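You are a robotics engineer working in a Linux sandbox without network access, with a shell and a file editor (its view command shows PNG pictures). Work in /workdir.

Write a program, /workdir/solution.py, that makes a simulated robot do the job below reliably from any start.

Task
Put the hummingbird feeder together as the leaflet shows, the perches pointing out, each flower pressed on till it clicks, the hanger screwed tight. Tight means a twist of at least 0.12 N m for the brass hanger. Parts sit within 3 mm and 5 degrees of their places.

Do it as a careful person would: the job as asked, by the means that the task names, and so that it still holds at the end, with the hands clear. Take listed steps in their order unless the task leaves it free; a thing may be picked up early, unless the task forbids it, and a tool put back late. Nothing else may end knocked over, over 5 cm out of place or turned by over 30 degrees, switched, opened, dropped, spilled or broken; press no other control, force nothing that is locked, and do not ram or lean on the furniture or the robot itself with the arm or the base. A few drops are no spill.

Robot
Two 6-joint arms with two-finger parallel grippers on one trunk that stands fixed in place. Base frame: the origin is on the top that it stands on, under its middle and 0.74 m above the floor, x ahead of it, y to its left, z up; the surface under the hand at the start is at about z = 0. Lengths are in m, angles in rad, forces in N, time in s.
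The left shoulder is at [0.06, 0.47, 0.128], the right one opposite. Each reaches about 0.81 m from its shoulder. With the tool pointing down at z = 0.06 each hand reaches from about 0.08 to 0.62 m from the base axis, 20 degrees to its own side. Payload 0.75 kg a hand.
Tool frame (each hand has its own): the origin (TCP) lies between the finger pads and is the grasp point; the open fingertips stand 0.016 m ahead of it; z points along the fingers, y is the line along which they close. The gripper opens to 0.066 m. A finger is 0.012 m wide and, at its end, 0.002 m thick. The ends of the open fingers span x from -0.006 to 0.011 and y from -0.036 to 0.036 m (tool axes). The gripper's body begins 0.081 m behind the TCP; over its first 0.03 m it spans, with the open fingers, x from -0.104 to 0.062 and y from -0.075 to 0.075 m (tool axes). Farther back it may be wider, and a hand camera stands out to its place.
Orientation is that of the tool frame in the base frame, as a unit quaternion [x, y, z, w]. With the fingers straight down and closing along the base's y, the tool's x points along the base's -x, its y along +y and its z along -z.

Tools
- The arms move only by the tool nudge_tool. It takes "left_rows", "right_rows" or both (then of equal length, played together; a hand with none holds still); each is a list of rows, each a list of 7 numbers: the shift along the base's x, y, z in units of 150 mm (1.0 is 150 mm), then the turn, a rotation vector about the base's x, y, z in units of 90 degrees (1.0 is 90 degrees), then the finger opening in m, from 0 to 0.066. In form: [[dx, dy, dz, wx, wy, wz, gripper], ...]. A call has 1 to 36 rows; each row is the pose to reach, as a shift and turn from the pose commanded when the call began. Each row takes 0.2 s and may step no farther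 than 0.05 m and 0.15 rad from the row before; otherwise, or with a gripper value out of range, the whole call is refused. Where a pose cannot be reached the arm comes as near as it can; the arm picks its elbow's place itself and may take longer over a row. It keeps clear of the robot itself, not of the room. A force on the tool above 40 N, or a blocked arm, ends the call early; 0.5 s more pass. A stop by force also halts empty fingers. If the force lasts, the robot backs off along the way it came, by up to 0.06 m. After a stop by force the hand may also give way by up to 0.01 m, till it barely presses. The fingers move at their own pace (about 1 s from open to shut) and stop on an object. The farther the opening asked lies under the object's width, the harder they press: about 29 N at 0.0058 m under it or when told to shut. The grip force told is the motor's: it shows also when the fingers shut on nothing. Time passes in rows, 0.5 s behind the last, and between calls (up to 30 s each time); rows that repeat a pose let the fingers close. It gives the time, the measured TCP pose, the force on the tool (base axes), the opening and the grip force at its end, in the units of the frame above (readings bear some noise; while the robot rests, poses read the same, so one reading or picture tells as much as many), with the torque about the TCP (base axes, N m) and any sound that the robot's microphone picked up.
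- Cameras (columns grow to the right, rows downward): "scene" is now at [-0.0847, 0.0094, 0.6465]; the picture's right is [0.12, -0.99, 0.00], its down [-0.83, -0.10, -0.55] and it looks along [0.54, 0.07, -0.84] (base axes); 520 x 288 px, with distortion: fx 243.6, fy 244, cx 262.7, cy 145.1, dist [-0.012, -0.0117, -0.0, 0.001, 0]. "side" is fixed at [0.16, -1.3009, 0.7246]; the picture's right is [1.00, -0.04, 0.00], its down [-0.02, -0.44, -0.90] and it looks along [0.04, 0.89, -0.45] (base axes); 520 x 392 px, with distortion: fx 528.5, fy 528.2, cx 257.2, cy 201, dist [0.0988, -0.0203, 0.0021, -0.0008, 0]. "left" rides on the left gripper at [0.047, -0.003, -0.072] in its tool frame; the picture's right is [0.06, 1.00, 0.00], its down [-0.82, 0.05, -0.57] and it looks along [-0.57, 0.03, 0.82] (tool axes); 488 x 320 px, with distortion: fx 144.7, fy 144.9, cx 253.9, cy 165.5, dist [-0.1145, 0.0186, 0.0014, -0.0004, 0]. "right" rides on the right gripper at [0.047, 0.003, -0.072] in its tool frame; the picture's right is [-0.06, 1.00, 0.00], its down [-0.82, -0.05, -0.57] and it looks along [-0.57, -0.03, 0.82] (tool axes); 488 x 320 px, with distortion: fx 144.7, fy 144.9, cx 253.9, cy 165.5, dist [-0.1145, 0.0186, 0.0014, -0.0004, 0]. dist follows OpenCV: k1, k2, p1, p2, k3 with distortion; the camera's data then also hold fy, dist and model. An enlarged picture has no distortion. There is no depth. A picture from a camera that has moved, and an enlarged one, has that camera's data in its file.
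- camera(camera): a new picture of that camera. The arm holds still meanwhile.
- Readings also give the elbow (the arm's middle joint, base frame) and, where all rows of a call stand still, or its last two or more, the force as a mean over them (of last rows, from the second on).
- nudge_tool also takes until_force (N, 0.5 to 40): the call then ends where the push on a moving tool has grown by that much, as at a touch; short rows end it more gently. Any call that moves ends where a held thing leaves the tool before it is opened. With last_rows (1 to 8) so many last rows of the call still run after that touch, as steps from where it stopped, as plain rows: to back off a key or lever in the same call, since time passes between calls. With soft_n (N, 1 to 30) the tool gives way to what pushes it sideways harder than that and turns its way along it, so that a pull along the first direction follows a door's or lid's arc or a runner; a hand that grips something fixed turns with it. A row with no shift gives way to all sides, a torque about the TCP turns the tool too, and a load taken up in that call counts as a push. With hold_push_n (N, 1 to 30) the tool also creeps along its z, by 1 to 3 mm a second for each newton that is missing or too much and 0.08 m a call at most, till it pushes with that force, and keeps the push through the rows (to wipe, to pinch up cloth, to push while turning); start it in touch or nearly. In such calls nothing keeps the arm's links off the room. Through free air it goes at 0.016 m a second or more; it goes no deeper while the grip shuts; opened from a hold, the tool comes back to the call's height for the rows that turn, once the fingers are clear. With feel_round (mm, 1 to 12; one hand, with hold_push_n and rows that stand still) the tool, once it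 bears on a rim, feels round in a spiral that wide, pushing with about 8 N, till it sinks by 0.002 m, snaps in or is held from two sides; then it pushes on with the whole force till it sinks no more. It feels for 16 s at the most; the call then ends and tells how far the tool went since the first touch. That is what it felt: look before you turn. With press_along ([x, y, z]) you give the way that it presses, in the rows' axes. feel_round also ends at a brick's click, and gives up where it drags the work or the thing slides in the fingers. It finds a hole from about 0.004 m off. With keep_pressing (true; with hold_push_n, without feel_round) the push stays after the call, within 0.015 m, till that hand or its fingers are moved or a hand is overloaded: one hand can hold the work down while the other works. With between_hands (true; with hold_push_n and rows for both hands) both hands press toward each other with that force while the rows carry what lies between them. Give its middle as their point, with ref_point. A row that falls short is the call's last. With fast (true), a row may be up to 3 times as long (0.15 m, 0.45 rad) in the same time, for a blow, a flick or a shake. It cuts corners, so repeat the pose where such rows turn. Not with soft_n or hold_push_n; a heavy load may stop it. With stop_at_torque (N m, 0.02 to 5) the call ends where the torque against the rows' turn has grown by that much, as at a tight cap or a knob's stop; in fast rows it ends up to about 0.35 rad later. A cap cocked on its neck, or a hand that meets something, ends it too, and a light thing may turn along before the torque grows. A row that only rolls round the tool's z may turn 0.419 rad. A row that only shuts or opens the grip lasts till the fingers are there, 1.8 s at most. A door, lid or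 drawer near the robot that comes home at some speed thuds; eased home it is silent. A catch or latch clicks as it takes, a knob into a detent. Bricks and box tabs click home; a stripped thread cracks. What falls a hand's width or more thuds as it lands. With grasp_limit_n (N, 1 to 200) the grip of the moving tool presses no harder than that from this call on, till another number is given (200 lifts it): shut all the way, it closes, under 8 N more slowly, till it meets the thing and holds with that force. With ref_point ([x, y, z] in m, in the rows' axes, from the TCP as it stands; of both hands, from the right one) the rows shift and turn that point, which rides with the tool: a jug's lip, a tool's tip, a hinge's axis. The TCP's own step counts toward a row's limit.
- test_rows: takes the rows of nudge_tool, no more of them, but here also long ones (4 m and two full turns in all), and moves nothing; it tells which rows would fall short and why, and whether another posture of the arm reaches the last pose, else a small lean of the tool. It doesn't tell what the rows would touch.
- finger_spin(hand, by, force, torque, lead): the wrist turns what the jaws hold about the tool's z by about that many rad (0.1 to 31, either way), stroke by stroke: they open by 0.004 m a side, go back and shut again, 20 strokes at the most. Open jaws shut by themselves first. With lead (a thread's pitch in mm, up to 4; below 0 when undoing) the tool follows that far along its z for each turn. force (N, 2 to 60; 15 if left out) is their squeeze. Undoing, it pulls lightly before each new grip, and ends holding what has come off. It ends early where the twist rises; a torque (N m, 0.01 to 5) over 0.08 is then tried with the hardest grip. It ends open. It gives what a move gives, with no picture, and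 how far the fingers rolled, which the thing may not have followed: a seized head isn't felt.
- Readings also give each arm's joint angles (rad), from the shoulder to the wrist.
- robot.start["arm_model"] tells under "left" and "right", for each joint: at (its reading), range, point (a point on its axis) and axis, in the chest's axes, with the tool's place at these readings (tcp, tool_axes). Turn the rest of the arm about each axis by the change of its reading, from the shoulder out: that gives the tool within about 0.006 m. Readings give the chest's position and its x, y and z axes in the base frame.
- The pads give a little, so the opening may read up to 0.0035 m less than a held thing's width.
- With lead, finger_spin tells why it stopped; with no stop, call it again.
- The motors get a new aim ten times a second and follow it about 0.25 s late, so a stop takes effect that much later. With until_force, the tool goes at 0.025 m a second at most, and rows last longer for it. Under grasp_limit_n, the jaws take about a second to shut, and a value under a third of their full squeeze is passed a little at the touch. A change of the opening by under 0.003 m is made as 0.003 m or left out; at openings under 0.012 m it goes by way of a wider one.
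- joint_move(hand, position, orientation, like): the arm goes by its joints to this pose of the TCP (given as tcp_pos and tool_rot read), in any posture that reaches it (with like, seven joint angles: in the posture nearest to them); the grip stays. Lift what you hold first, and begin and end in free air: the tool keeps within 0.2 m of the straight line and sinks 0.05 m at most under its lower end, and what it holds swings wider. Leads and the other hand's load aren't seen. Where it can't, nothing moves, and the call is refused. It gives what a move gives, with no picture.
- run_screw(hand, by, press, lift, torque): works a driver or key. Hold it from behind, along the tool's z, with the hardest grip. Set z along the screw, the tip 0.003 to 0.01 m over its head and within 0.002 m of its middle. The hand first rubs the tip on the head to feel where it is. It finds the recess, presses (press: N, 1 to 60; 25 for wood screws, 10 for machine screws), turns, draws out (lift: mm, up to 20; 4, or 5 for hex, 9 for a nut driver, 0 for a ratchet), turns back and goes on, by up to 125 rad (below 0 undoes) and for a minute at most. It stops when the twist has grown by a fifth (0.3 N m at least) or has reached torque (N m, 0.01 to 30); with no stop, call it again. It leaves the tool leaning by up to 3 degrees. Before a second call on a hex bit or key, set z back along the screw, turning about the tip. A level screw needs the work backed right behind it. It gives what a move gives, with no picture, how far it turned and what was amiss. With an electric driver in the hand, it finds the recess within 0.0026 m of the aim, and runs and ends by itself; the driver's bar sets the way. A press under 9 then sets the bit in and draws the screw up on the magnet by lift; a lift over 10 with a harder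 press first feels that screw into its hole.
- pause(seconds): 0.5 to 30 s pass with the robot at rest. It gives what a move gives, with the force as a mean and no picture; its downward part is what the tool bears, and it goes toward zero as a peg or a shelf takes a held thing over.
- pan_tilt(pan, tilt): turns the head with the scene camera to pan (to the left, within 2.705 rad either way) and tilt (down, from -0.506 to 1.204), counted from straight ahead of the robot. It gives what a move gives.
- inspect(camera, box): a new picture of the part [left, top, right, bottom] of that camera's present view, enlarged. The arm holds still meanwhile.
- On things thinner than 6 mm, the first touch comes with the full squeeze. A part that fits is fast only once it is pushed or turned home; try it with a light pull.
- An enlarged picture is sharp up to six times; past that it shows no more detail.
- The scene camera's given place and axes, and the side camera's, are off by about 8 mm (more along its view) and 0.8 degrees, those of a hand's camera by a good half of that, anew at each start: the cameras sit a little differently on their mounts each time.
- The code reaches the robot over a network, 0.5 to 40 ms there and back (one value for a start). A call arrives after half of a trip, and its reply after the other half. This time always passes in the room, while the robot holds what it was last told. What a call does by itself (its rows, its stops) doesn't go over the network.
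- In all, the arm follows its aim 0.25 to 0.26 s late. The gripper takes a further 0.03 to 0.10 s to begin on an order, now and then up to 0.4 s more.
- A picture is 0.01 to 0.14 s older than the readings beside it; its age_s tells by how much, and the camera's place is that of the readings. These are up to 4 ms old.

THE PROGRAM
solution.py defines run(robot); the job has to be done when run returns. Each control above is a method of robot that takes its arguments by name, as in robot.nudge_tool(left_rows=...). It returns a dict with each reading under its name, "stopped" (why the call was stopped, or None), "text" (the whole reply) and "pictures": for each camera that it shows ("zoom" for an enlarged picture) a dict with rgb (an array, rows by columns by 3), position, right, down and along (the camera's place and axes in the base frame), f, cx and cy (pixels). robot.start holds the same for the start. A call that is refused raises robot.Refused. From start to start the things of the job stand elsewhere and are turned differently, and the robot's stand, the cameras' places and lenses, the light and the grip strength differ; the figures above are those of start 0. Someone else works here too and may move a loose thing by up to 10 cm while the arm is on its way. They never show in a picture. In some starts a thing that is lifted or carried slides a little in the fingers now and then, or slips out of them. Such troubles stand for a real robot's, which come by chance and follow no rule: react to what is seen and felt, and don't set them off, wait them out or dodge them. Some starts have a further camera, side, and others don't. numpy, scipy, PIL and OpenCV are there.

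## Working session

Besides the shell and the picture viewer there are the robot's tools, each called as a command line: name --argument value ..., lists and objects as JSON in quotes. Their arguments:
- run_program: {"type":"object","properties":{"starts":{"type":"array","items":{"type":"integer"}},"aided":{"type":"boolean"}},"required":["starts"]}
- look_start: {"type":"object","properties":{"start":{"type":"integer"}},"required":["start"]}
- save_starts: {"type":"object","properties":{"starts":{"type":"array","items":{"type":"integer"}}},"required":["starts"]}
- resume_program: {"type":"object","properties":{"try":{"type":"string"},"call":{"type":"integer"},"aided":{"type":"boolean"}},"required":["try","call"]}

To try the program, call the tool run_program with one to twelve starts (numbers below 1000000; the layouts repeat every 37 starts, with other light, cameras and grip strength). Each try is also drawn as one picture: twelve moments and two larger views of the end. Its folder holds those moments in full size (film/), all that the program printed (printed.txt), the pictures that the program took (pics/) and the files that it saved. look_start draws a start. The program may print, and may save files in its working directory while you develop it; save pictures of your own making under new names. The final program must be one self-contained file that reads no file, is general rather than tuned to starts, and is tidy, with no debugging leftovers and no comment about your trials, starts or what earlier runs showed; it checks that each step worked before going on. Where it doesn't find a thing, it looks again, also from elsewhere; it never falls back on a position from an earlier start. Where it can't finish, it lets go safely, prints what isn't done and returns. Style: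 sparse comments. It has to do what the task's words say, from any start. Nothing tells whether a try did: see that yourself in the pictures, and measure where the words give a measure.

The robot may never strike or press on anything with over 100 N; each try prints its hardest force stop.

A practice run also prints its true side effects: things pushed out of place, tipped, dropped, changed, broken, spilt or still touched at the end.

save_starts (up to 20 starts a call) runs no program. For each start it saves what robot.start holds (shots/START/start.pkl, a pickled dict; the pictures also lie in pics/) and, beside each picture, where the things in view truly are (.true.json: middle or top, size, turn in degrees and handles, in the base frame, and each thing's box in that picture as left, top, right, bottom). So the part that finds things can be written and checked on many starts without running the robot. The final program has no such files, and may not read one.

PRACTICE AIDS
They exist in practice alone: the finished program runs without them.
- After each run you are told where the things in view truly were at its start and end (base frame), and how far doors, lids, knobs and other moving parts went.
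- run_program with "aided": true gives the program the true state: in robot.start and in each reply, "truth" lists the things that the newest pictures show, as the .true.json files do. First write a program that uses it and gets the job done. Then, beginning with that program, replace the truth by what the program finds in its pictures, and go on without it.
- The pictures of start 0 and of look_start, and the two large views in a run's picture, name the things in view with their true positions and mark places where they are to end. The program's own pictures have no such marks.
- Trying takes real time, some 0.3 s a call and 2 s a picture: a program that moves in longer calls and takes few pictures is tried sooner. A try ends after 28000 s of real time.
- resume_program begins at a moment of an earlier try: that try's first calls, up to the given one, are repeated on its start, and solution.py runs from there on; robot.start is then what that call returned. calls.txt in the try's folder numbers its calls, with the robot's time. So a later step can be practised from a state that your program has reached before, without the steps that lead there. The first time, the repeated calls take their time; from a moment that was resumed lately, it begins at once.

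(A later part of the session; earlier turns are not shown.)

```bash
cd /workdir && wc -l src/*.py && ls runs | tail -15
```

```text
   234 src/a_geo.py
    88 src/b_chain.py
    78 src/c_picture.py
   170 src/d_fit.py
   124 src/e_parts.py
   296 src/f_arm.py
   229 src/g_sight.py
    68 src/h_calibrate.py
   185 src/i_plan.py
   596 src/j_job.py
    10 src/z_run.py
  2078 total
041_start21
041_start22
041_start23
041_start37
041_start47
042_start17
042_start20
042_start23
042_start24
042_start25
042_start26
042_start27
042_start28
042_start29
042_start30
```

```bash
cd /workdir && cat src/j_job.py | head -520
```

```text
class Job:
    def __init__(self, robot):
        self.robot, self.arms = robot, [Arm(robot, "left"), Arm(robot, "right")]
        self.basin, self.placed, self.doubts, self.cloth = None, [], [], NOTHING
        self.leads, self.blanks, self.fumbles = [], [], []
        self.troubles, self.searches, self.unsure = 0, 0, None
        self.site, self.moves, self.asides = None, 0, 0
        self.hanger_free, self.silent = False, 0
        self.mishaps = (Trouble, robot.Refused, ValueError, cv2.error)

    # What is known of the feeder.

    def feeder(self, loose=()):
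        """The model of all that is together, but for the kinds named."""
        model = BASIN.model
        for kind, goal in self.placed:
            model = model if kind in loose else model.plus(kind.model, goal)
        return model

    def mounted(self, kinds, basin):
        return [(kind.model, basin @ goal) for kind, goal in self.placed if kind in kinds]

    def solid(self, base=BASIN.points):
        parts = [apply(goal, kind.bounds.points() if kind is HANGER else kind.points) for kind, goal in self.placed]
        return NOTHING if self.basin is None else apply(self.basin, np.vstack([base] + parts))

    def tall(self):
        P = self.solid()
        return np.vstack([P[P[:, 2] > 32][::2], self.cloth])

    def free_seats(self, kind):
        taken = [goal[:3, 3] for other, goal in self.placed if other is kind]
        return [seat for seat in kind.seats if all(norm(seat[:3, 3] - p) > 20 for p in taken)]

    def missing(self):
        return [kind for kind in STEPS if self.free_seats(kind)]

    def snaps(self):
        return sum(arm.snaps for arm in self.arms)

    def use(self, arm):
        for other in self.arms:
            if other is not arm:
                other.park(self.tall())
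        return arm

    def arm_for(self, point):
        arms = sorted((arm for arm in self.arms if arm.known), key=lambda arm: norm(flat(point) - arm.shoulder))
        change = self.troubles % 3 == 2 and norm(flat(point) - arms[-1].shoulder) < 540
        return self.use(arms[-1] if change else arms[0])

    # Looking.

    def fit_feeder(self, pic, at=None):
        """The basin's fit in a picture, near its known pose or about a point."""
        model = self.feeder([GASKET])
        if at is None:
            return follow_basin(pic.behind(*self.mounted([GASKET], self.basin)), model, self.basin)
        return search_basin(pic, model, at, 0 if self.basin is None else bearing(self.basin[:, 0]))

    def watch(self, pic, basin):
        """Note the seats of loosely sitting parts that a picture should show and does not."""
        for kind, goal in self.placed:
            rest = [(other.model, basin @ at) for other, at in self.placed if at is not goal]
            if kind in (PERCH, MOAT) and presence(pic.behind((BASIN.model, basin), *rest), kind, basin @ goal) < 0.75:
                self.doubts.append(goal)

    def feeder_spots(self, top):
        return top.spots(BASIN if self.free_seats(COVER) else COVER, 3)

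    def scene_picture(self, P):
        return enlarged(self.robot, "scene", self.eye, self.eye.pixels(P))

    def survey(self):
        """Look over the table with the arms out of the way."""
        self.use(None)
        self.pics = [self.scene_picture([(x + a, y + b, 15) for a in (0, 290) for b in (0, 580)])
                     for x in (20, 270) for y in (-560, 0)]
        self.top, self.seen = TopView(self.pics, *TABLE), self.basin
        self.cloth = flat(self.top.P[::10, ::10][self.top.cloth[::10, ::10] > 0]) + (CLOTH_HEIGHT - 12) * Z
        for at in self.feeder_spots(self.top) + ([] if self.basin is None else [apply(self.basin, BASIN.mark)]):
            fit = self.fit_feeder(self.scene_picture(ball(at, 140)), at)
            if fit.score > 0.5:
                self.seen = fit.W
                self.watch(fit.pics[0], fit.W)
                if self.basin is None or norm(flat(fit.W[:3, 3] - self.basin[:3, 3])) > 30:
                    self.basin = pose(flat(fit.W[:3, 3]), rot(Z * bearing(fit.W[:, 0])))
                return

    def sweep(self):
        """Pictures of the table from the hands' cameras, for what the head cannot see."""
        for x, y in ((150, 290), (380, 300), (300, 60), (380, -200), (150, -230)):
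            at = np.array([x, y, 15.0])
            arm = self.arm_for(at)
            arm.opening = 66
            arm.travel(arm.facing(at, 340, bearing(arm.shoulder - at)), self.tall())
            yield arm.picture(ball(at, 190)), at

    def loose_spots(self, kind, pics, low, high, basin):
        alike = [other for other in STEPS if {other.colour, kind.colour} in ({kind.colour}, {"yellow", "brass"})]
        rod = [(BASIN.model, basin)] if kind.colour in ("yellow", "brass") and self.free_seats(COVER) else []
        return TopView([pic.behind(*self.mounted(alike, basin), *rod) for pic in pics], low, high).spots(kind)

    def places(self, kind):
        """Where to look for a loose part: first where one was seen, then anew, then from elsewhere."""
        def fresh(spots):
            return [at for at in spots if all(other is not kind or norm(at - p) > 14 for other, p in self.blanks)]

        while self.leads:
            yield self.leads.pop(0)
        self.survey()
        self.leads = fresh(self.loose_spots(kind, self.pics, *TABLE, self.seen))
        self.leads.sort(key=lambda at: sum(norm(flat(at - T[:3, 3])) < 30 for _, T in self.fumbles) // 2
                        + (norm(flat(at - self.seen[:3, 3])) < 115))
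        while self.leads:
            yield self.leads.pop(0)
        for pic, at in self.sweep():
            yield from fresh(self.loose_spots(kind, [pic], at - 210, at + 210, self.basin))[:3]
        self.blanks = []

    def study(self, arm, kind, at):
        """A close look at a place. Gives the fit of a part of this kind, or None."""
        arm.opening, reach = 66, kind.radius + 45
        yaw = bearing(arm.shoulder - at) + (0, 35, -35)[self.searches % 3] * DEG
        arm.travel(arm.facing(at, 185 + 0.8 * kind.radius, yaw), self.tall())
        pic = arm.picture(ball(at, reach))
        spots = self.loose_spots(kind, [pic], at - reach - 20, at + reach + 20, self.basin)
        for spot in sorted(spots[:3], key=lambda spot: norm(spot - at))[:2]:
            on_feeder = norm(flat(spot - self.basin[:3, 3])) < 110
            guessed = guesses(pic, kind, spot, (5, 22, 38, 60) if on_feeder else (5,))
            if guessed:
                other = self.second_look(arm, pic, apply(guessed[0][0], kind.mark), kind.radius + 22)
                fit = identify([pic, other], kind, guessed)
                if fit is not None and all(norm(apply(W, kind.mark) - apply(fit.W, kind.mark)) > 13
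                                           for _, W in self.mounted([kind], self.basin)):
                    return fit

    def second_look(self, arm, pic, point, radius):
        """Another picture of a point, from well to one side of the first."""
        sight = pic.place[:3, 3] - point
        for yaw, tilt in ((0, 28), (50, 22), (-50, 22), (0, -33), (100, 15), (-100, 15), (0, 45), (60, -30), (-60, -30)):
            T = arm.facing(point, norm(sight), camera_side(pic.tool) + yaw * DEG, tilt * DEG)
            apart = angle(sight, (T @ arm.mount)[:3, 3] - point)
            if apart > 22 * DEG and arm.lowest(T) > 44 and arm.room(T, self.tall()) > 12 and arm.admits(T):
                arm.travel(T, self.tall())
                break
        return arm.picture(ball(point, radius))

    def find(self, kind):
        for at in self.places(kind):
            arm = self.arm_for(at)
            fit = self.study(arm, kind, at)
            if fit is not None:
                self.searches = 0
                return arm, fit
            self.blanks.append((kind, at))
        self.searches += 1
        raise Trouble(f"no {kind.name} is in sight")

    def locate(self, arm, pic):
        """Take the basin's pose from a picture; if it is not there, search in a wider one."""
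        fit = self.fit_feeder(pic)
        if fit.score < 0.6:
            middle = apply(self.basin, BASIN.mark)
            wide = arm.picture(ball(middle, 240)).behind(*pic.hidden[1:2] if arm.load else ())
            spots = self.feeder_spots(TopView([wide], middle - 220, middle + 220))
            fit = max([fit] + [self.fit_feeder(wide, at) for at in [middle] + spots[:2]], key=worth)
            if fit.score < 0.6:
                raise Trouble("the basin is not where it was")
        self.basin = fit.W
        self.watch(fit.pics[0], fit.W)
        return fit

    def check_load(self, arm):
        load = arm.load
        if abs(arm.gap - load.hold.width + 1) > 4:
            raise Trouble(f"the {load.kind.name} has left the fingers")
        pic = arm.picture(ball(apply(arm.tool @ load.H, load.kind.mark), min(load.kind.radius, 76) + 4))
        fit = fit_load(pic, load)
        if fit.score < 0.55:
            raise Trouble(f"the {load.kind.name} sits badly in the fingers")
        load.H = inv(pic.tool) @ fit.W

    def seat_of(self, kind, W, seats):
        """The pose on one of these seats that a part has, in the basin's axes, or None."""
        for seat in seats:
            off = difference(self.basin @ seat, W)
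            spin = wrap(bearing((inv(self.basin @ seat) @ W)[:, 0]), 2 * np.pi / kind.spins) if kind.spins < 5 else 0
            lean = angle(W[:3, 2], self.basin[:3, 2])
            level = off[2] + kind.radius * lean < 5.5 if kind.wide else lean < 8 * DEG
            if norm(off[:2]) < 2.8 and abs(off[2]) < 5 and abs(spin) < 3.6 * DEG and level:
                return seat @ turn(Z * bearing((inv(self.basin @ seat) @ W)[:, 0]))

    def inspect(self, arm, kind, goal, turned=0):
        """Look at a seat. Gives the pose of the part on it, or None."""
        point = apply(self.basin @ goal, kind.mark)
        arm.opening = 66
        arm.travel(arm.facing(point, 150 + 0.8 * kind.radius, camera_side(arm.tool) + turned * DEG), self.tall())
        pic = arm.picture(ball(point, kind.radius + 40))
        self.locate(arm, pic.behind((kind.model, self.basin @ goal)))
        fit = max((follow_part(pic.behind((self.feeder(), self.basin)), kind, self.basin @ goal @ turn(Z * a * DEG))
                   for a in range(0, 180, 30 if kind is HANGER else 180)), key=worth)
        seat = min(kind.seats, key=lambda seat: norm(seat[:3, 3] - goal[:3, 3]))
        return self.seat_of(kind, fit.W, [seat]) if fit.score > 0.55 else None

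    def confirm(self, kind, arm=None):
        """Count the part on the seat last worked on, if it sits well. Else that is the next place to look at."""
        goal, snaps = self.unsure
        point = apply(self.basin @ goal, kind.mark)
        if arm is None or kind is HANGER or kind is FLOWER and self.snaps() == snaps:
            arm = self.arm_for(point)
        found = self.inspect(arm, kind, goal)
        for _ in range(2):
            if found is not None and kind is FLOWER and self.snaps() == snaps and not self.press_flower(arm, found):
                found = self.inspect(arm, kind, goal)
        if found is not None and kind is HANGER:
            self.tighten(arm, found)
        self.unsure = None
        if found is None:
            print(f"No {kind.name} sits well on the seat.")
            self.leads = [point]
            return False
        self.placed.append((kind, found))
        self.leads = self.leads if self.free_seats(kind) else []
        self.silent += kind is FLOWER and self.snaps() == snaps
        return True

    # Handling.

    def choose(self, arm, kind, fit, aims):
        """The best grasp and the aim that it serves. `aims` gives a penalty for each."""
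        def like(T, others, degrees):
            return sum(norm(T[:3, 3] - V[:3, 3]) < 15 and norm(twist(T, V)[3:]) < degrees * DEG for V in others)

        solid, barred, serves, options = self.solid(NOTHING) if kind is BASIN else self.solid(), [], {}, []
        for cost, number, grasp in possible_grasps(arm, self.top, fit.pics[0], kind, fit.W):
            T = grasp.tool(fit.W)
            failed = [V for hold, V in self.fumbles if hold is grasp.hold and norm(T[:3, 3] - V[:3, 3]) < 25]
            cost += 1.5 * like(T, failed, 25) + 2.5 * sum(abs(T[:3, 1] @ V[:3, 1]) > 0.9 for V in failed)
            options += [(cost + penalty, (aim, number), grasp) for aim, penalty in aims.items()]
        for _, use, grasp in sorted(options, key=lambda option: option[0]):
            T = grasp.tool(fit.W)
            if serves.get(use) is False or like(T, barred, 14) or arm.joints_for(T) is None:
                continue
            arm.opening, off = grasp.opening, backed(T, grasp.stand_off())
            if use not in serves:
                serves[use] = use[0](arm, grasp) is not None
            if serves[use] and gripper(grasp.opening).distance(apply(inv(T), solid)) > 0.5:
                if np.isfinite(arm.strain(off, 3)) and arm.admits(off, T):
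                    return grasp, use[0]
                barred.append(T)
        raise Trouble(f"there is no way to take the {kind.name}")

    def pick(self, arm, grasp, W):
        kind, T = grasp.kind, grasp.tool(W)
        self.fumbles.append((grasp.hold, T))
        arm.opening, back = grasp.opening, grasp.stand_off()
        arm.travel(backed(T, back), np.vstack([self.tall(), apply(W, kind.points[::4])]))
        pic = arm.picture(ball(apply(W, kind.mark), kind.radius + 8))
        fit = self.fit_feeder(pic) if kind is BASIN else follow_part(pic, kind, W)
        if fit.score < 0.5:
            raise Trouble(f"the {kind.name} is not where it was")
        if kind is not PERCH:
            moved = pose(fit.W[:3, 3], align(W[:3, 2], fit.W[:3, 2]) @ W[:3, :3])
            grasp = Grasp(kind, grasp.hold, grasp.H @ inv(moved) @ fit.W)
        T = grasp.tool(fit.W)
        arm.move(arm.within_reach(backed(T, back - 9)), backed(T, 14), step=20)
        arm.settle(backed(T, 14), 0.8, 3)
        arm.move(T, step=5, free=False)
        if arm.miss(T) @ T[:3, 2] > 2:
            arm.move(backed(T, -1), free=False)
            if arm.miss(T) @ T[:3, 2] > grasp.hold.depth + 1.5:
                raise Trouble(f"the fingers do not get round the {kind.name}")
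            arm.send([arm.q])
        arm.grip(kind.squeeze)
        if abs(arm.gap - grasp.hold.width + 1) > 3.5:
            raise Trouble(f"the fingers did not get the {kind.name}")
        slid = apply(inv(arm.tool) @ fit.W, grasp.point) - grasp.hold.pads
        grasp.H = pose(slid * [1, 0, 1]) @ grasp.H
        arm.load = grasp
        arm.move(raised(arm.tool, 26), step=9, free=False)
        self.fumbles.pop()

    def unhand(self, arm, opening):
        """Stop pressing first, or the hand would drop as it opens."""
        arm.send([arm.q])
        arm.opening, arm.load = min(66, opening), None
        arm.send([arm.q] * (2 + int((opening - arm.gap) / 12)))

    def release(self, arm, back=38, spread=10):
        self.unhand(arm, arm.gap + spread)
        arm.move(arm.within_reach(backed(arm.tool, back)), step=13, free=False)

    def touch_down(self, arm, T):
        """Lower the load till the table bears it, and let go."""
        arm.move(raised(T, 8), step=15)
        for height in range(2, -14, -3):
            arm.move(raised(T, height), free=False, step=3)
            if -arm.miss(T)[2] - height > 3:
                break
        W = arm.tool @ arm.load.H
        self.release(arm)
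        return W

    def standing(self, arm, grasp, upright=True):
        return set_down_pose(arm, self.top, grasp, free_spot(arm, self.top, self.basin), self.solid(), upright)

    def lying(self, arm, grasp):
        return self.standing(arm, grasp, False)

    def put_aside(self, arm, aims):
        kind = arm.load.kind
        T = next((T for T in (aim(arm, arm.load) for aim in aims) if T is not None), None)
        if T is None:
            raise Trouble(f"there is no place to put the {kind.name} down")
        arm.travel(raised(T, 30), self.tall())
        self.leads.insert(0, flat(apply(self.touch_down(arm, T), kind.mark)) + 15 * Z)
        self.asides += 1
        if self.asides > 2:
            self.site, self.asides, self.troubles = None, 0, self.troubles + 1

    def goal_for(self, arm, grasp, slack=9):
        return placement(arm, grasp, self.basin, self.free_seats(grasp.kind), self.solid(), slack)

    def vantage(self, arm, T):
        """A pose near T from which the camera sees the seat and the feeder past the load."""
        kind, hover, back = arm.load.kind, raised(T, arm.load.kind.clear), -heading(camera_side(T))
        mouth, best = apply(T @ arm.load.H, Z * (kind.entry + 2)), (-1, hover)
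        for shift in [back * d for d in (0, 25, 50, 90, 140)] + [np.cross(back, Z) * d for d in (110, -110, 190, -190)]:
            V = pose(shift) @ hover
            if arm.room(V, self.tall()) > 8 and np.isfinite(arm.strain(V)):
                pic = arm.view(copy.copy(arm.lens), V).behind((kind.model, V @ arm.load.H))
                seen = min(Outline(pic, self.feeder(), self.basin).share, 0.45) + 0.3 * pic.clear(mouth[None])[0]
                if seen - norm(shift) / 900 > best[0] and arm.admits(V):
                    best = (seen - norm(shift) / 900, V)
        return best[1]

    def lower(self, arm, T, gate, feel):
        """Whether the load goes down past a height over T at which it may catch."""
        def caught():
            return -arm.miss(T)[2] > gate - 3

        arm.move(raised(T, gate + 3.5), step=12)
        arm.settle(raised(T, gate + 3.5), 0.5)
        arm.move(raised(T, gate - 2.5), step=2, free=False)
        arm.move(raised(T, gate - 6), step=2, free=False)
        if caught() and arm.force[2] < 6:
            arm.move(raised(T, gate - 9), step=2, free=False)
        if caught() and feel:
            arm.feel()
        return not caught() and norm(flat(arm.miss(T))) < 5.5

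    def seat(self, arm, T):
        """Push the load home. From here on it is never lifted unseen, for it may have snapped fast."""
        kind, arm.load = arm.load.kind, None
        if kind is GASKET:
            # Drawn against the near wall, its far side drops in and the outer finger gets past the rim.
            out = unit(flat(T[:3, 3] - self.basin[:3, 3]))
            for by, height in ((4.5, 4), (4.5, -0.5), (2, -1)):
                arm.move(pose(out * by + Z * height) @ T, step=2, free=False)
            return
        for height in (*np.arange(1, -arm.miss(T)[2] - 2, 6)[::-1], -3):
            arm.move(raised(T, height), step=3, free=False)
            if -arm.miss(T)[2] > height + 7:
                break
        for force in (8, 13):
            if -arm.miss(T)[2] > 2:
                arm.press(force)

    def press_flower(self, arm, goal):
        """Bear on the flower's top with the fingertips till it snaps."""
        top, snaps = apply(self.basin @ goal, 22 * Z), arm.snaps
        poses = (downward(top, bearing(top - self.basin[:3, 3]) + yaw * DEG) @ pose(-TIPS) for yaw in (0, 180, 30, -30))
        T = min((arm.within_reach(raised(T, 30), top) for T in poses), key=lambda T: angle(T[:3, 2], -Z) + arm.strain(T) / 4)
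        T = pose(top - apply(T, TIPS)) @ T
        arm.opening = 16
        arm.travel(raised(T, 25), self.tall())
        arm.move(raised(T, 6), step=10)
        arm.settle(raised(T, 6), 1.0, 3)
        arm.move(raised(T, -3), step=3, free=False)
        for force in (8, 14, 19, 23, 27, 30):
            if arm.snaps == snaps and arm.force[2] < 36:
                arm.press(force)
        self.release(arm)
        return arm.snaps > snaps

    def tighten(self, arm, goal):
        """Turn the hanger by its ring till it is tight. The fingertips bear on its knob, which holds the feeder still."""
        def above(height, roll):
            p = apply(self.basin, goal[:3, 3] * Z + height * Z) + TIPS[2] * Z
            q = arm.joints_for(downward(p, bearing(arm.shoulder - p)))
            if q is None:
                raise Trouble("the hanger is out of reach")
            return arm.chain.forward(np.r_[q[:5], sense * roll] + arm.offsets)

        def first_roll(ring, loose):
            """Closing jaws turn a ring that stands askew, so they may meet it askew only while it is loose."""
            lead = (ring - bearing(above(20, -2.85)[:, 0])) % np.pi
            return -2.85 + (np.pi - lead + 0.1) * (lead > (1.15 if loose else 0.15))

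        def stroke(first, step):
            """The wrist's angle at which the hanger held against it, or None."""
            for to in [first, *np.linspace(first, 2.85, int((2.85 - first) / step) + 2)]:
                twists.append(arm.roll(sense * to, 18))
                idle = np.clip(max(twists[:10]), 0.08, 0.16)
                if twists[-1] > idle + 0.2 or min(twists[-5:]) > idle + 0.12:
                    return to

        sense, twists, held = -np.sign(arm.chain.links(arm.q)[2][5, 2]), [], None
        roll, arm.opening = first_roll(bearing((self.basin @ goal)[:, 0]), False), 46
        arm.travel(above(92, roll), self.tall())
        arm.settle(above(92, roll), 1.5)
        try:
            for count in range(14):
                arm.move(above(23, roll), step=15)
                pic = arm.picture(ball(apply(self.basin, 30 * Z), 95))
                self.locate(arm, pic.behind((HANGER.bounds, self.basin @ goal)))
                arm.settle(above(20, roll), 0.6)
                arm.grip(HANGER.squeeze)
                arm.move(above(12, roll), step=3, free=False)
                # It counts as tight only if it holds again at once under a fresh grip.
                before, held = held, stroke(roll, 0.36 if held is None else 0.13)
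                for push in (8, 0):
                    arm.roll(arm.q[5] - sense * 0.03, push)
                if before is not None and held is not None and held < roll + 1.3:
                    return
                roll = first_roll(bearing(arm.tool[:, 0]) + 0.3, count < 3 and held is None)
                self.unhand(arm, 46)
                arm.move(above(23, sense * arm.q[5]), step=5, free=False)
            raise Trouble("the hanger does not get tight")
        finally:
            self.unhand(arm, 46)
            arm.move(raised(arm.tool, 85), step=15, free=False)

    def insert(self, arm):
        """Bring the load onto a free seat, still gripped. Gives the tool's pose for that seat."""
        kind = arm.load.kind
        for _ in range(2 if kind is COVER else 4):
            goal = self.goal_for(arm, arm.load, slack=4)
            if goal is None:
                break
            planned = self.basin @ goal @ inv(arm.load.H)
            arm.travel(raised(planned, kind.clear) if kind is COVER else self.vantage(arm, planned), self.tall())
            self.check_load(arm)
            if kind is not COVER:
                near = apply(self.basin, goal[:3, 3] * [0.5, 0.5, 0] + 30 * Z)
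                self.locate(arm, arm.picture(ball(near, 95)).behind((kind.model, arm.tool @ arm.load.H)))
            T = self.basin @ goal @ inv(arm.load.H)
            if norm(twist(planned, T)[:3]) > 15 or norm(twist(planned, T)[3:]) > 8 * DEG:
                continue
            arm.travel(raised(T, kind.clear), self.tall())
            if kind is GASKET:
                arm.settle(raised(T, kind.clear), 1.0, 2)
            if kind is COVER and not self.lower(arm, T, ROD_TOP - goal[2, 3] - 7, feel=False):
                break
            self.unsure = (goal, self.snaps())
            if self.lower(arm, T, kind.entry, feel=kind is not GASKET) or self.snaps() > self.unsure[1]:
                return T
            arm.move(raised(arm.tool, kind.clear + arm.miss(T)[2]), step=9, free=False)
        raise Trouble(f"the {kind.name} does not go onto its seat")

    def fit_one(self):
        """One go at putting the next part on. If it lies badly for that, it is only laid out better."""
        kind = self.missing()[0]
        if self.unsure and not kind.wide:
            self.survey()
            if self.confirm(kind):
                return
        self.unsure = None
        self.site_basin()
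        arm, fit = self.find(kind)
        seated = self.seat_of(kind, fit.W, self.free_seats(kind))
        if seated is not None:
            self.unsure = (seated, self.snaps())
            if self.confirm(kind, arm):
                return
        aside = {self.standing: 4.5, self.lying: 6}
        aims = {functools.partial(self.goal_for, slack=18): 0, self.goal_for: 1.5}
        if kind is COVER and norm(flat(fit.W[:3, 3] - self.basin[:3, 3])) < 100:
            aims = {}
        # The held cover hides the feeder, so the look at the gasket is also the last one at where that stands.
        elif not self.review(arm, GASKET if kind is COVER else None):
            return
        grasp, aim = self.choose(arm, kind, fit, {**aims, **aside})
        self.pick(arm, grasp, fit.W)
        if aim in aside:
            self.check_load(arm)
            return self.put_aside(arm, aside)
        self.asides = 0
        self.seat(arm, self.insert(arm))
        self.release(arm, 88 if kind is HANGER else 38, 6 if kind is MOAT else 10)
        self.confirm(kind, arm)

    def recover(self):
        """Put down what a hand still holds and get both hands clear."""
        for arm in self.arms:
            with contextlib.suppress(*self.mishaps):
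                if arm.load and arm.gap > 3:
                    arm.move(arm.within_reach(raised(arm.tool, arm.load.kind.clear)), free=False, step=15)
                    self.put_aside(arm, [self.standing, self.lying])
            with contextlib.suppress(*self.mishaps):
                if arm.load or not arm.parked and arm.lowest(arm.tool) < 130:
                    self.release(arm)

    def persist(self, done, action, tries):
        for _ in range(tries):
            if done():
                return
            try:
                action()
            except self.mishaps as trouble:
                print("Trying again:", trouble)
                self.troubles, self.leads = self.troubles + 1, []
                self.recover()
        if not done():
            raise Trouble("too many attempts have failed")

    # The steps.

    def learn_arm(self):
```

```bash
cd /workdir && sed -n 519,600p src/j_job.py && cat src/z_run.py && cat src/i_plan.py
```

```text
    def learn_arm(self):
        """Calibrate one more arm, the nearer to the basin first."""
        if any(arm.known for arm in self.arms):
            self.site_basin()
        self.basin = None
        self.survey()
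        if self.basin is None:
            raise Trouble("the basin is not in sight")
        arm = min((arm for arm in self.arms if not arm.known), key=lambda arm: norm(self.basin[:3, 3] - arm.shoulder))
        self.basin = calibrate(self.use(arm), self.basin)

    def site_basin(self):
        """Carry the basin to a better place, if there is one."""
        stayed = self.site is not None and norm(flat(self.basin[:3, 3] - self.site)) < 25
        if stayed or self.moves == 7 or not self.free_seats(MOAT):
            return
        self.survey()
        rest = TopView([pic.behind(*self.mounted(STEPS, self.seen)) for pic in self.pics], *TABLE)
        site = basin_site(self.arms, rest, self.seen, bool(self.free_seats(PERCH)))
        if site is not None:
            self.moves += 1
            arm, middle = self.arm_for(self.basin[:3, 3]), apply(self.basin, BASIN.mark)
            arm.travel(arm.facing(middle, 260, bearing(arm.shoulder - middle)), self.tall())
            fit = self.locate(arm, arm.picture(ball(middle, 120)))
            grasp, _ = self.choose(arm, BASIN, fit, {lambda arm, grasp: arm.joints_for(raised(site @ inv(grasp.H), 45)): 0})
            self.pick(arm, grasp, fit.W)
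            T = site @ inv(arm.load.H)
            arm.move(raised(arm.tool, 12), raised(T, 38), step=20)
            self.basin = self.touch_down(arm, T)
        self.site = self.basin[:3, 3]

    def free_hanger(self):
        """Lay the hanger elsewhere if it touches a part that is needed before it."""
        arm, fit = self.find(HANGER)
        pic, near = fit.pics[0], (apply(fit.W, HANGER.points)[:, None] + ball(0, 4)).reshape(-1, 3)
        others = np.max([tint(pic, kind.colour) for kind in (PERCH, GASKET, MOAT)], 0)
        self.hanger_free = (sample(others, pic.pixels(near)[None, ::3]) > 0.6).mean() < 0.002
        if not self.hanger_free:
            self.pick(arm, self.choose(arm, HANGER, fit, {self.lying: 0})[0], fit.W)
            self.check_load(arm)
            self.put_aside(arm, [self.lying])

    def prepare(self):
        self.use(None)
        self.robot.pan_tilt(pan=0.0, tilt=1.05)
        self.eye = Picture(self.robot.camera(camera="scene")["pictures"]["scene"])
        self.persist(lambda: all(arm.known for arm in self.arms), self.learn_arm, 9)
        with contextlib.suppress(Trouble):
            self.persist(lambda: self.hanger_free, self.free_hanger, 3)

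    def assemble(self):
        self.leads = []
        self.persist(lambda: not self.missing(), self.fit_one, 50)

    def review(self, arm, kind):
        """Whether the parts of a kind, and those in doubt, are still on. One that has come off no longer counts."""
        count = len(self.placed)
        for entry in [entry for entry in self.placed if entry[0] is kind or any(entry[1] is at for at in self.doubts)]:
            self.placed = [other for other in self.placed if other is not entry]
            try:
                if self.inspect(self.use(arm), *entry) is None and self.inspect(arm, *entry, turned=35) is None:
                    print(f"A {entry[0].name} is off its seat.")
                    entry, self.leads = None, []
            finally:
                self.placed += [entry] if entry else []
        self.doubts = []
        return len(self.placed) == count

    def finish(self):
        self.recover()
        for arm in self.arms:
            with contextlib.suppress(*self.mishaps):
                arm.park(self.tall())
        missing = [f"{len(self.free_seats(kind))} {kind.name}" for kind in self.missing()]
        if self.silent:
            missing.append(f"{self.silent} flower not heard to click")
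        print("Not done: " + ", ".join(missing) if missing else "Done: the feeder is together and the hanger is tight.")
def run(robot):
    job = Job(robot)
    try:
        job.prepare()
        job.assemble()
        job.review(job.arms[0], PERCH)
        job.assemble()
    except job.mishaps as trouble:
        print("Giving up:", trouble)
    job.finish()
class Grasp:
    """A part between the jaws. H is its pose in the tool's axes; `skew` is what the closing jaws will turn away."""

    def __init__(self, kind, hold, H, skew=np.eye(4)):
        self.kind, self.hold, self.H, self.skew = kind, hold, H, skew
        self.point, self.opening = apply(inv(H), hold.pads), hold.opening

    def tool(self, W):
        return W @ inv(self.H) @ self.skew

    def stand_off(self):
        """How far back the fingers are well clear of the part."""
        return max(45, 28 - apply(self.H, self.kind.points)[:, 2].min())


@functools.lru_cache(None)
def grips(kind):
    """Tool poses, in a part's axes, in which the hand meets it only at a hold, each with a penalty."""
    found = []
    for hold in kind.holds:
        for side, pitch in itertools.product(hold.sides, range(-168, 181, 12)):
            G = downward(hold.point, side * DEG, pitch * DEG) @ pose(-hold.pads)
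            if gripper(hold.width + 2).distance(apply(inv(G), kind.points)) > -0.1:
                found.append((hold, G, hold.sides[side] + abs(pitch) / 30))
    return found


@functools.lru_cache(None)
def probes(gap):
    """Points on the ends of the fingers, and on the rest of the hand."""
    P = gripper(gap).points()
    return P[P[:, 2] > -12][::2], P[(P[:, 2] < -25) & (P[:, 2] > -140)][::9]


def body_cost(arm, top, T, gap):
    """How near the hand comes to the things on the table, to the leaflet behind them and to the robot."""
    P = apply(T, probes(gap)[1])
    clearance = arm.clearance(T, gap)
    if P[:, 2].min() < 6 or clearance < -4:
        return np.inf
    things = np.clip(sample(top.heights, top.pixels(P)[None])[0] + 10 - P[:, 2], 0, 60).max() / 6
    leaflet = max(0, (P[:, 0] - 0.5 * P[:, 2]).max() - 455) / 15
    return things + leaflet + 2.5 * ramp(clearance, 20, -4)


class Surroundings:
    """The heights of what a picture shows round a part."""

    def __init__(self, pic, kind, W):
        floor = kind.lowest(W)
        self.pic, self.table = pic, floor if floor < 5 else floor - 10 if floor < 15 else 0
        grid = np.stack(np.meshgrid(np.arange(0, pic.width, 2), np.arange(0, pic.height, 2)), -1)
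        far = pic.depth(pic.ground(grid, 0), pic.hidden + [(kind.model, W)], 1.8).reshape(grid.shape[:2])
        other = cv2.resize(np.isinf(far).astype(np.float32), (pic.width, pic.height))
        self.heights = self.table + np.maximum(10 * tint(pic, "wood"), 32 * ramp(clutter(pic), 0.3, 0.7)) * other

    def cost(self, T, *gaps):
        P = apply(T, np.vstack([probes(gap)[0] for gap in gaps]))
        sunk = np.clip(sample(self.heights, self.pic.pixels(P)[None])[0] + 1 - P[:, 2], 0, 8)
        return np.sort(sunk)[-16:].mean() / 1.8


def possible_grasps(arm, top, pic, kind, W):
    """All ways to grip a part where it lies: their costs, their numbers among its grips, and the grasps."""
    around, level = Surroundings(pic, kind, W), bearing(W[:3, :3].T @ Z)
    spins, skews = level + np.arange(24) * 15 * DEG, [(0, 0)]
    if kind is PERCH:
        spins, skews = [0], list(itertools.product((0, -13, 13), (0, -20, 20)))
    elif kind is FLOWER:
        spins = np.r_[spins, (18 + 36 * np.arange(10)) * DEG]
    found = []
    for (number, (hold, G, cost)), spin, skew in itertools.product(enumerate(grips(kind)), spins, skews):
        H = inv(turn(Z * spin) @ G)
        askew = swung(np.eye(4), np.array([skew[0], 0, skew[1]]) * DEG, hold.pads)
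        T = W @ inv(H) @ askew
        tilt, roll = angle(T[:3, 2], -Z), abs(T[2, 1])
        short = max(0, around.table + 1.2 - apply(T, corners(hold.opening))[:, 2].min()) if tilt < 1 else np.inf
        if short > 0.7 * hold.depth:
            continue
        grasp = Grasp(kind, hold, pose(Z * short / np.cos(tilt)) @ H, askew)
        T = grasp.tool(W)
        cost += tilt / 1.5 + 2 * roll + short / 3 + norm(np.array(skew)) / 16
        cost += abs(wrap(camera_side(T) - camera_side(arm.tool))) / 8
        if kind is FLOWER:
            cost += abs(wrap(spin / DEG - 18, 36)) / 36
        crowding = around.cost(T, hold.opening + 3, hold.opening - 8)
        if crowding > 1 and not any(skew):
            crowding, grasp.opening = min((crowding, hold.opening), (1 + around.cost(T, hold.opening - 5), hold.opening - 7))
        found.append((cost + crowding + body_cost(arm, top, T, grasp.opening), number, grasp))
    return [entry for entry in found if np.isfinite(entry[0])]


def placement(arm, grasp, basin, seats, solid, slack):
    """The best pose on a free seat, in the basin's axes, for a part in this grasp, or None.

    `slack` is the reach to be kept in hand; below 9 the other margins shrink with it."""
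    kind, options, margin = grasp.kind, [], min(slack, 9) / 3
    if kind is HANGER and angle(grasp.H[:3, 2], -Z) > 28 * DEG:
        return None
    for seat, k in itertools.product(seats, range(kind.spins)):
        goal = seat @ turn(Z * 2 * np.pi * k / kind.spins)
        T = basin @ goal @ inv(grasp.H)
        if angle(T[:3, 2], -Z) > 58 * DEG or apply(T, corners(grasp.opening))[:, 2].min() < margin + 1:
            continue
        cost = abs(wrap(camera_side(T) - camera_side(arm.tool))) / 6 + norm(flat(T[:3, 3]) - arm.shoulder) / 150
        options.append((cost - 0.6 * heading(camera_side(T)) @ unit(flat(basin[:3, 3] - T[:3, 3]) + 20 * Z), goal, T))
    best = (np.inf, None)
    for cost, goal, T in sorted(options, key=lambda option: option[0]):
        if cost < best[0]:
            P = apply(inv(T), solid)
            tips, body = (gripper(round(grasp.hold.width + 3)).distance(P[(P[:, 2] > -12) == end]) for end in (True, False))
            cost += ramp(body, 12, 3) * 2 + arm.strain(raised(T, kind.clear), slack)
            fits = cost < best[0] and tips > margin - 3 and body > margin
            if fits and arm.admits(raised(T, kind.clear), T, spare=3 * margin - 2):
                best = (cost, goal)
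    return best[1]


def free_spot(arm, top, basin):
    """A level, empty place where this arm works at ease."""
    wood = tint(top, "wood") > 0.5
    taken = cv2.morphologyEx((clutter(top) > 0.5).astype(np.uint8), cv2.MORPH_OPEN, top.ring(0, 2)) > 0
    wood = cv2.medianBlur(wood.astype(np.uint8), 9) > 0
    room = np.minimum(np.minimum(np.maximum(top.distances(wood), top.distances(~wood)), 55) + 25, top.distances(taken))
    P = flat(top.P)
    for middle in top.spots(GASKET, 1):
        room = np.minimum(room, norm(P - flat(middle)) - 70)
    room = np.min([room, norm(P - flat(basin[:3, 3])) - 135, norm(P) - 150, 450 - P[..., 0], P[..., 0] - 120,
                   480 - np.abs(P[..., 1])], 0)
    room -= np.maximum(np.abs(norm(P - arm.shoulder) - 330) - 50, 0) / 3
    best = np.unravel_index(room.argmax(), room.shape)
    return P[best] + Z * 10 * wood[best]


def set_down_pose(arm, top, grasp, spot, solid, upright):
    """A tool pose that puts the part down at a spot, upright or on its side with its top toward the arm. Or None."""
    kind, options = grasp.kind, []
    wanted = 0 if upright else 99 if kind is HANGER else 80
    for degrees in range(-64, 65) if kind is GASKET else range(-48, 57):
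        T = downward((0, 0, 0), 0, degrees * DEG)
        P = apply(T @ grasp.H, kind.points)
        T = pose(spot - flat(P.min(0) + P.max(0)) / 2 - Z * P[:, 2].min()) @ T
        lean, P = angle((T @ grasp.H)[:3, 2], Z) / DEG, apply(T, corners(grasp.opening))
        if P[:, 2].min() > spot[2] + 0.5 and P[corners(grasp.opening)[:, 2] < -30, 2].min() > spot[2] + 5:
            options.append((abs(lean - wanted), T))
    off, T = min(options, key=lambda option: option[0], default=(np.inf, None))
    if off > (4 if upright and kind is GUARD else 11):
        return None

    def awkward(T):
        turning = abs(wrap(camera_side(T) - camera_side(arm.tool))) / 6
        facing = camera_side(T) if upright else bearing((T @ grasp.H)[:, 2])
        astray = abs(wrap(facing - bearing(arm.shoulder - spot))) * (0.25 if upright else 2)
        return body_cost(arm, top, T, grasp.opening) + arm.strain(raised(T, 60)) + turning + astray

    for T in sorted((swung(T, Z * k * 20 * DEG, spot) for k in range(18)), key=awkward)[:6]:
        if gripper(grasp.opening).distance(apply(inv(T), solid)) > 12 and arm.admits(raised(T, 60), T):
            return T


def basin_site(arms, top, seen, bare):
    """A better place for the basin, now at `seen`, with room for its perches and in easy reach of both arms. Or None."""
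    beside = norm(flat(top.P - seen[:3, 3]))
    shade = 0 if bare else tint(top, "dark") * (beside < 125)
    taken = (np.maximum(clutter(top), tint(top, "wood")) - shade) * (beside > 62) > 0.5
    room = top.distances(cv2.morphologyEx(taken.astype(np.uint8), cv2.MORPH_OPEN, top.ring(0, 3)) > 0)
    limb = [(0, 0), (35, 0), (30, 30), (62, 0), (50, 50), (68, 25), (68, -25), (85, 20), (85, -20), (100, 0),
            (114, 0), (114, 24), (114, -24)]
    footprint = np.vstack([apply(T, [(x, y, 0) for x, y in limb]) for T in QUARTERS])

    def crowded(W):
        gaps = sample(room, top.pixels(apply(W, footprint))[None])[0]
        return 3 * ramp(gaps.min(), 22, 4) + (gaps < 4).sum() + 2 * ramp(gaps, 40, 10).mean()

    def awkward(W):
        p = flat(W[:3, 3])
        far = sum(max(0, norm(p - arm.shoulder) - easy) / 35 for arm, easy in zip(arms, (465, 505)))
        wrist = ramp(abs(wrap(bearing(W[:, 0]) - bearing(arms[0].shoulder - p), np.pi / 2)), 25 * DEG, 12 * DEG)
        post = ramp(min(norm(flat(apply(W @ T, 185 * X))) for T in QUARTERS), 125, 70)
        return far + (wrist + 2 * post) * bare

    yaws = bearing(seen[:, 0]) + np.arange(-45, 46, 7.5) * DEG
    best = min((pose([x, y, 0], rot(Z * yaw)) for x in range(180, 350, 10) for y in range(-70, 150, 10) for yaw in yaws),
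               key=lambda W: crowded(W) + awkward(W) + difference(seen, W) ** 2 @ [1e-5, 1e-5, 0, 0, 0, 0.1])
    return best if crowded(best) + awkward(best) < crowded(seen) * bare + awkward(seen) - 0.6 else None
```

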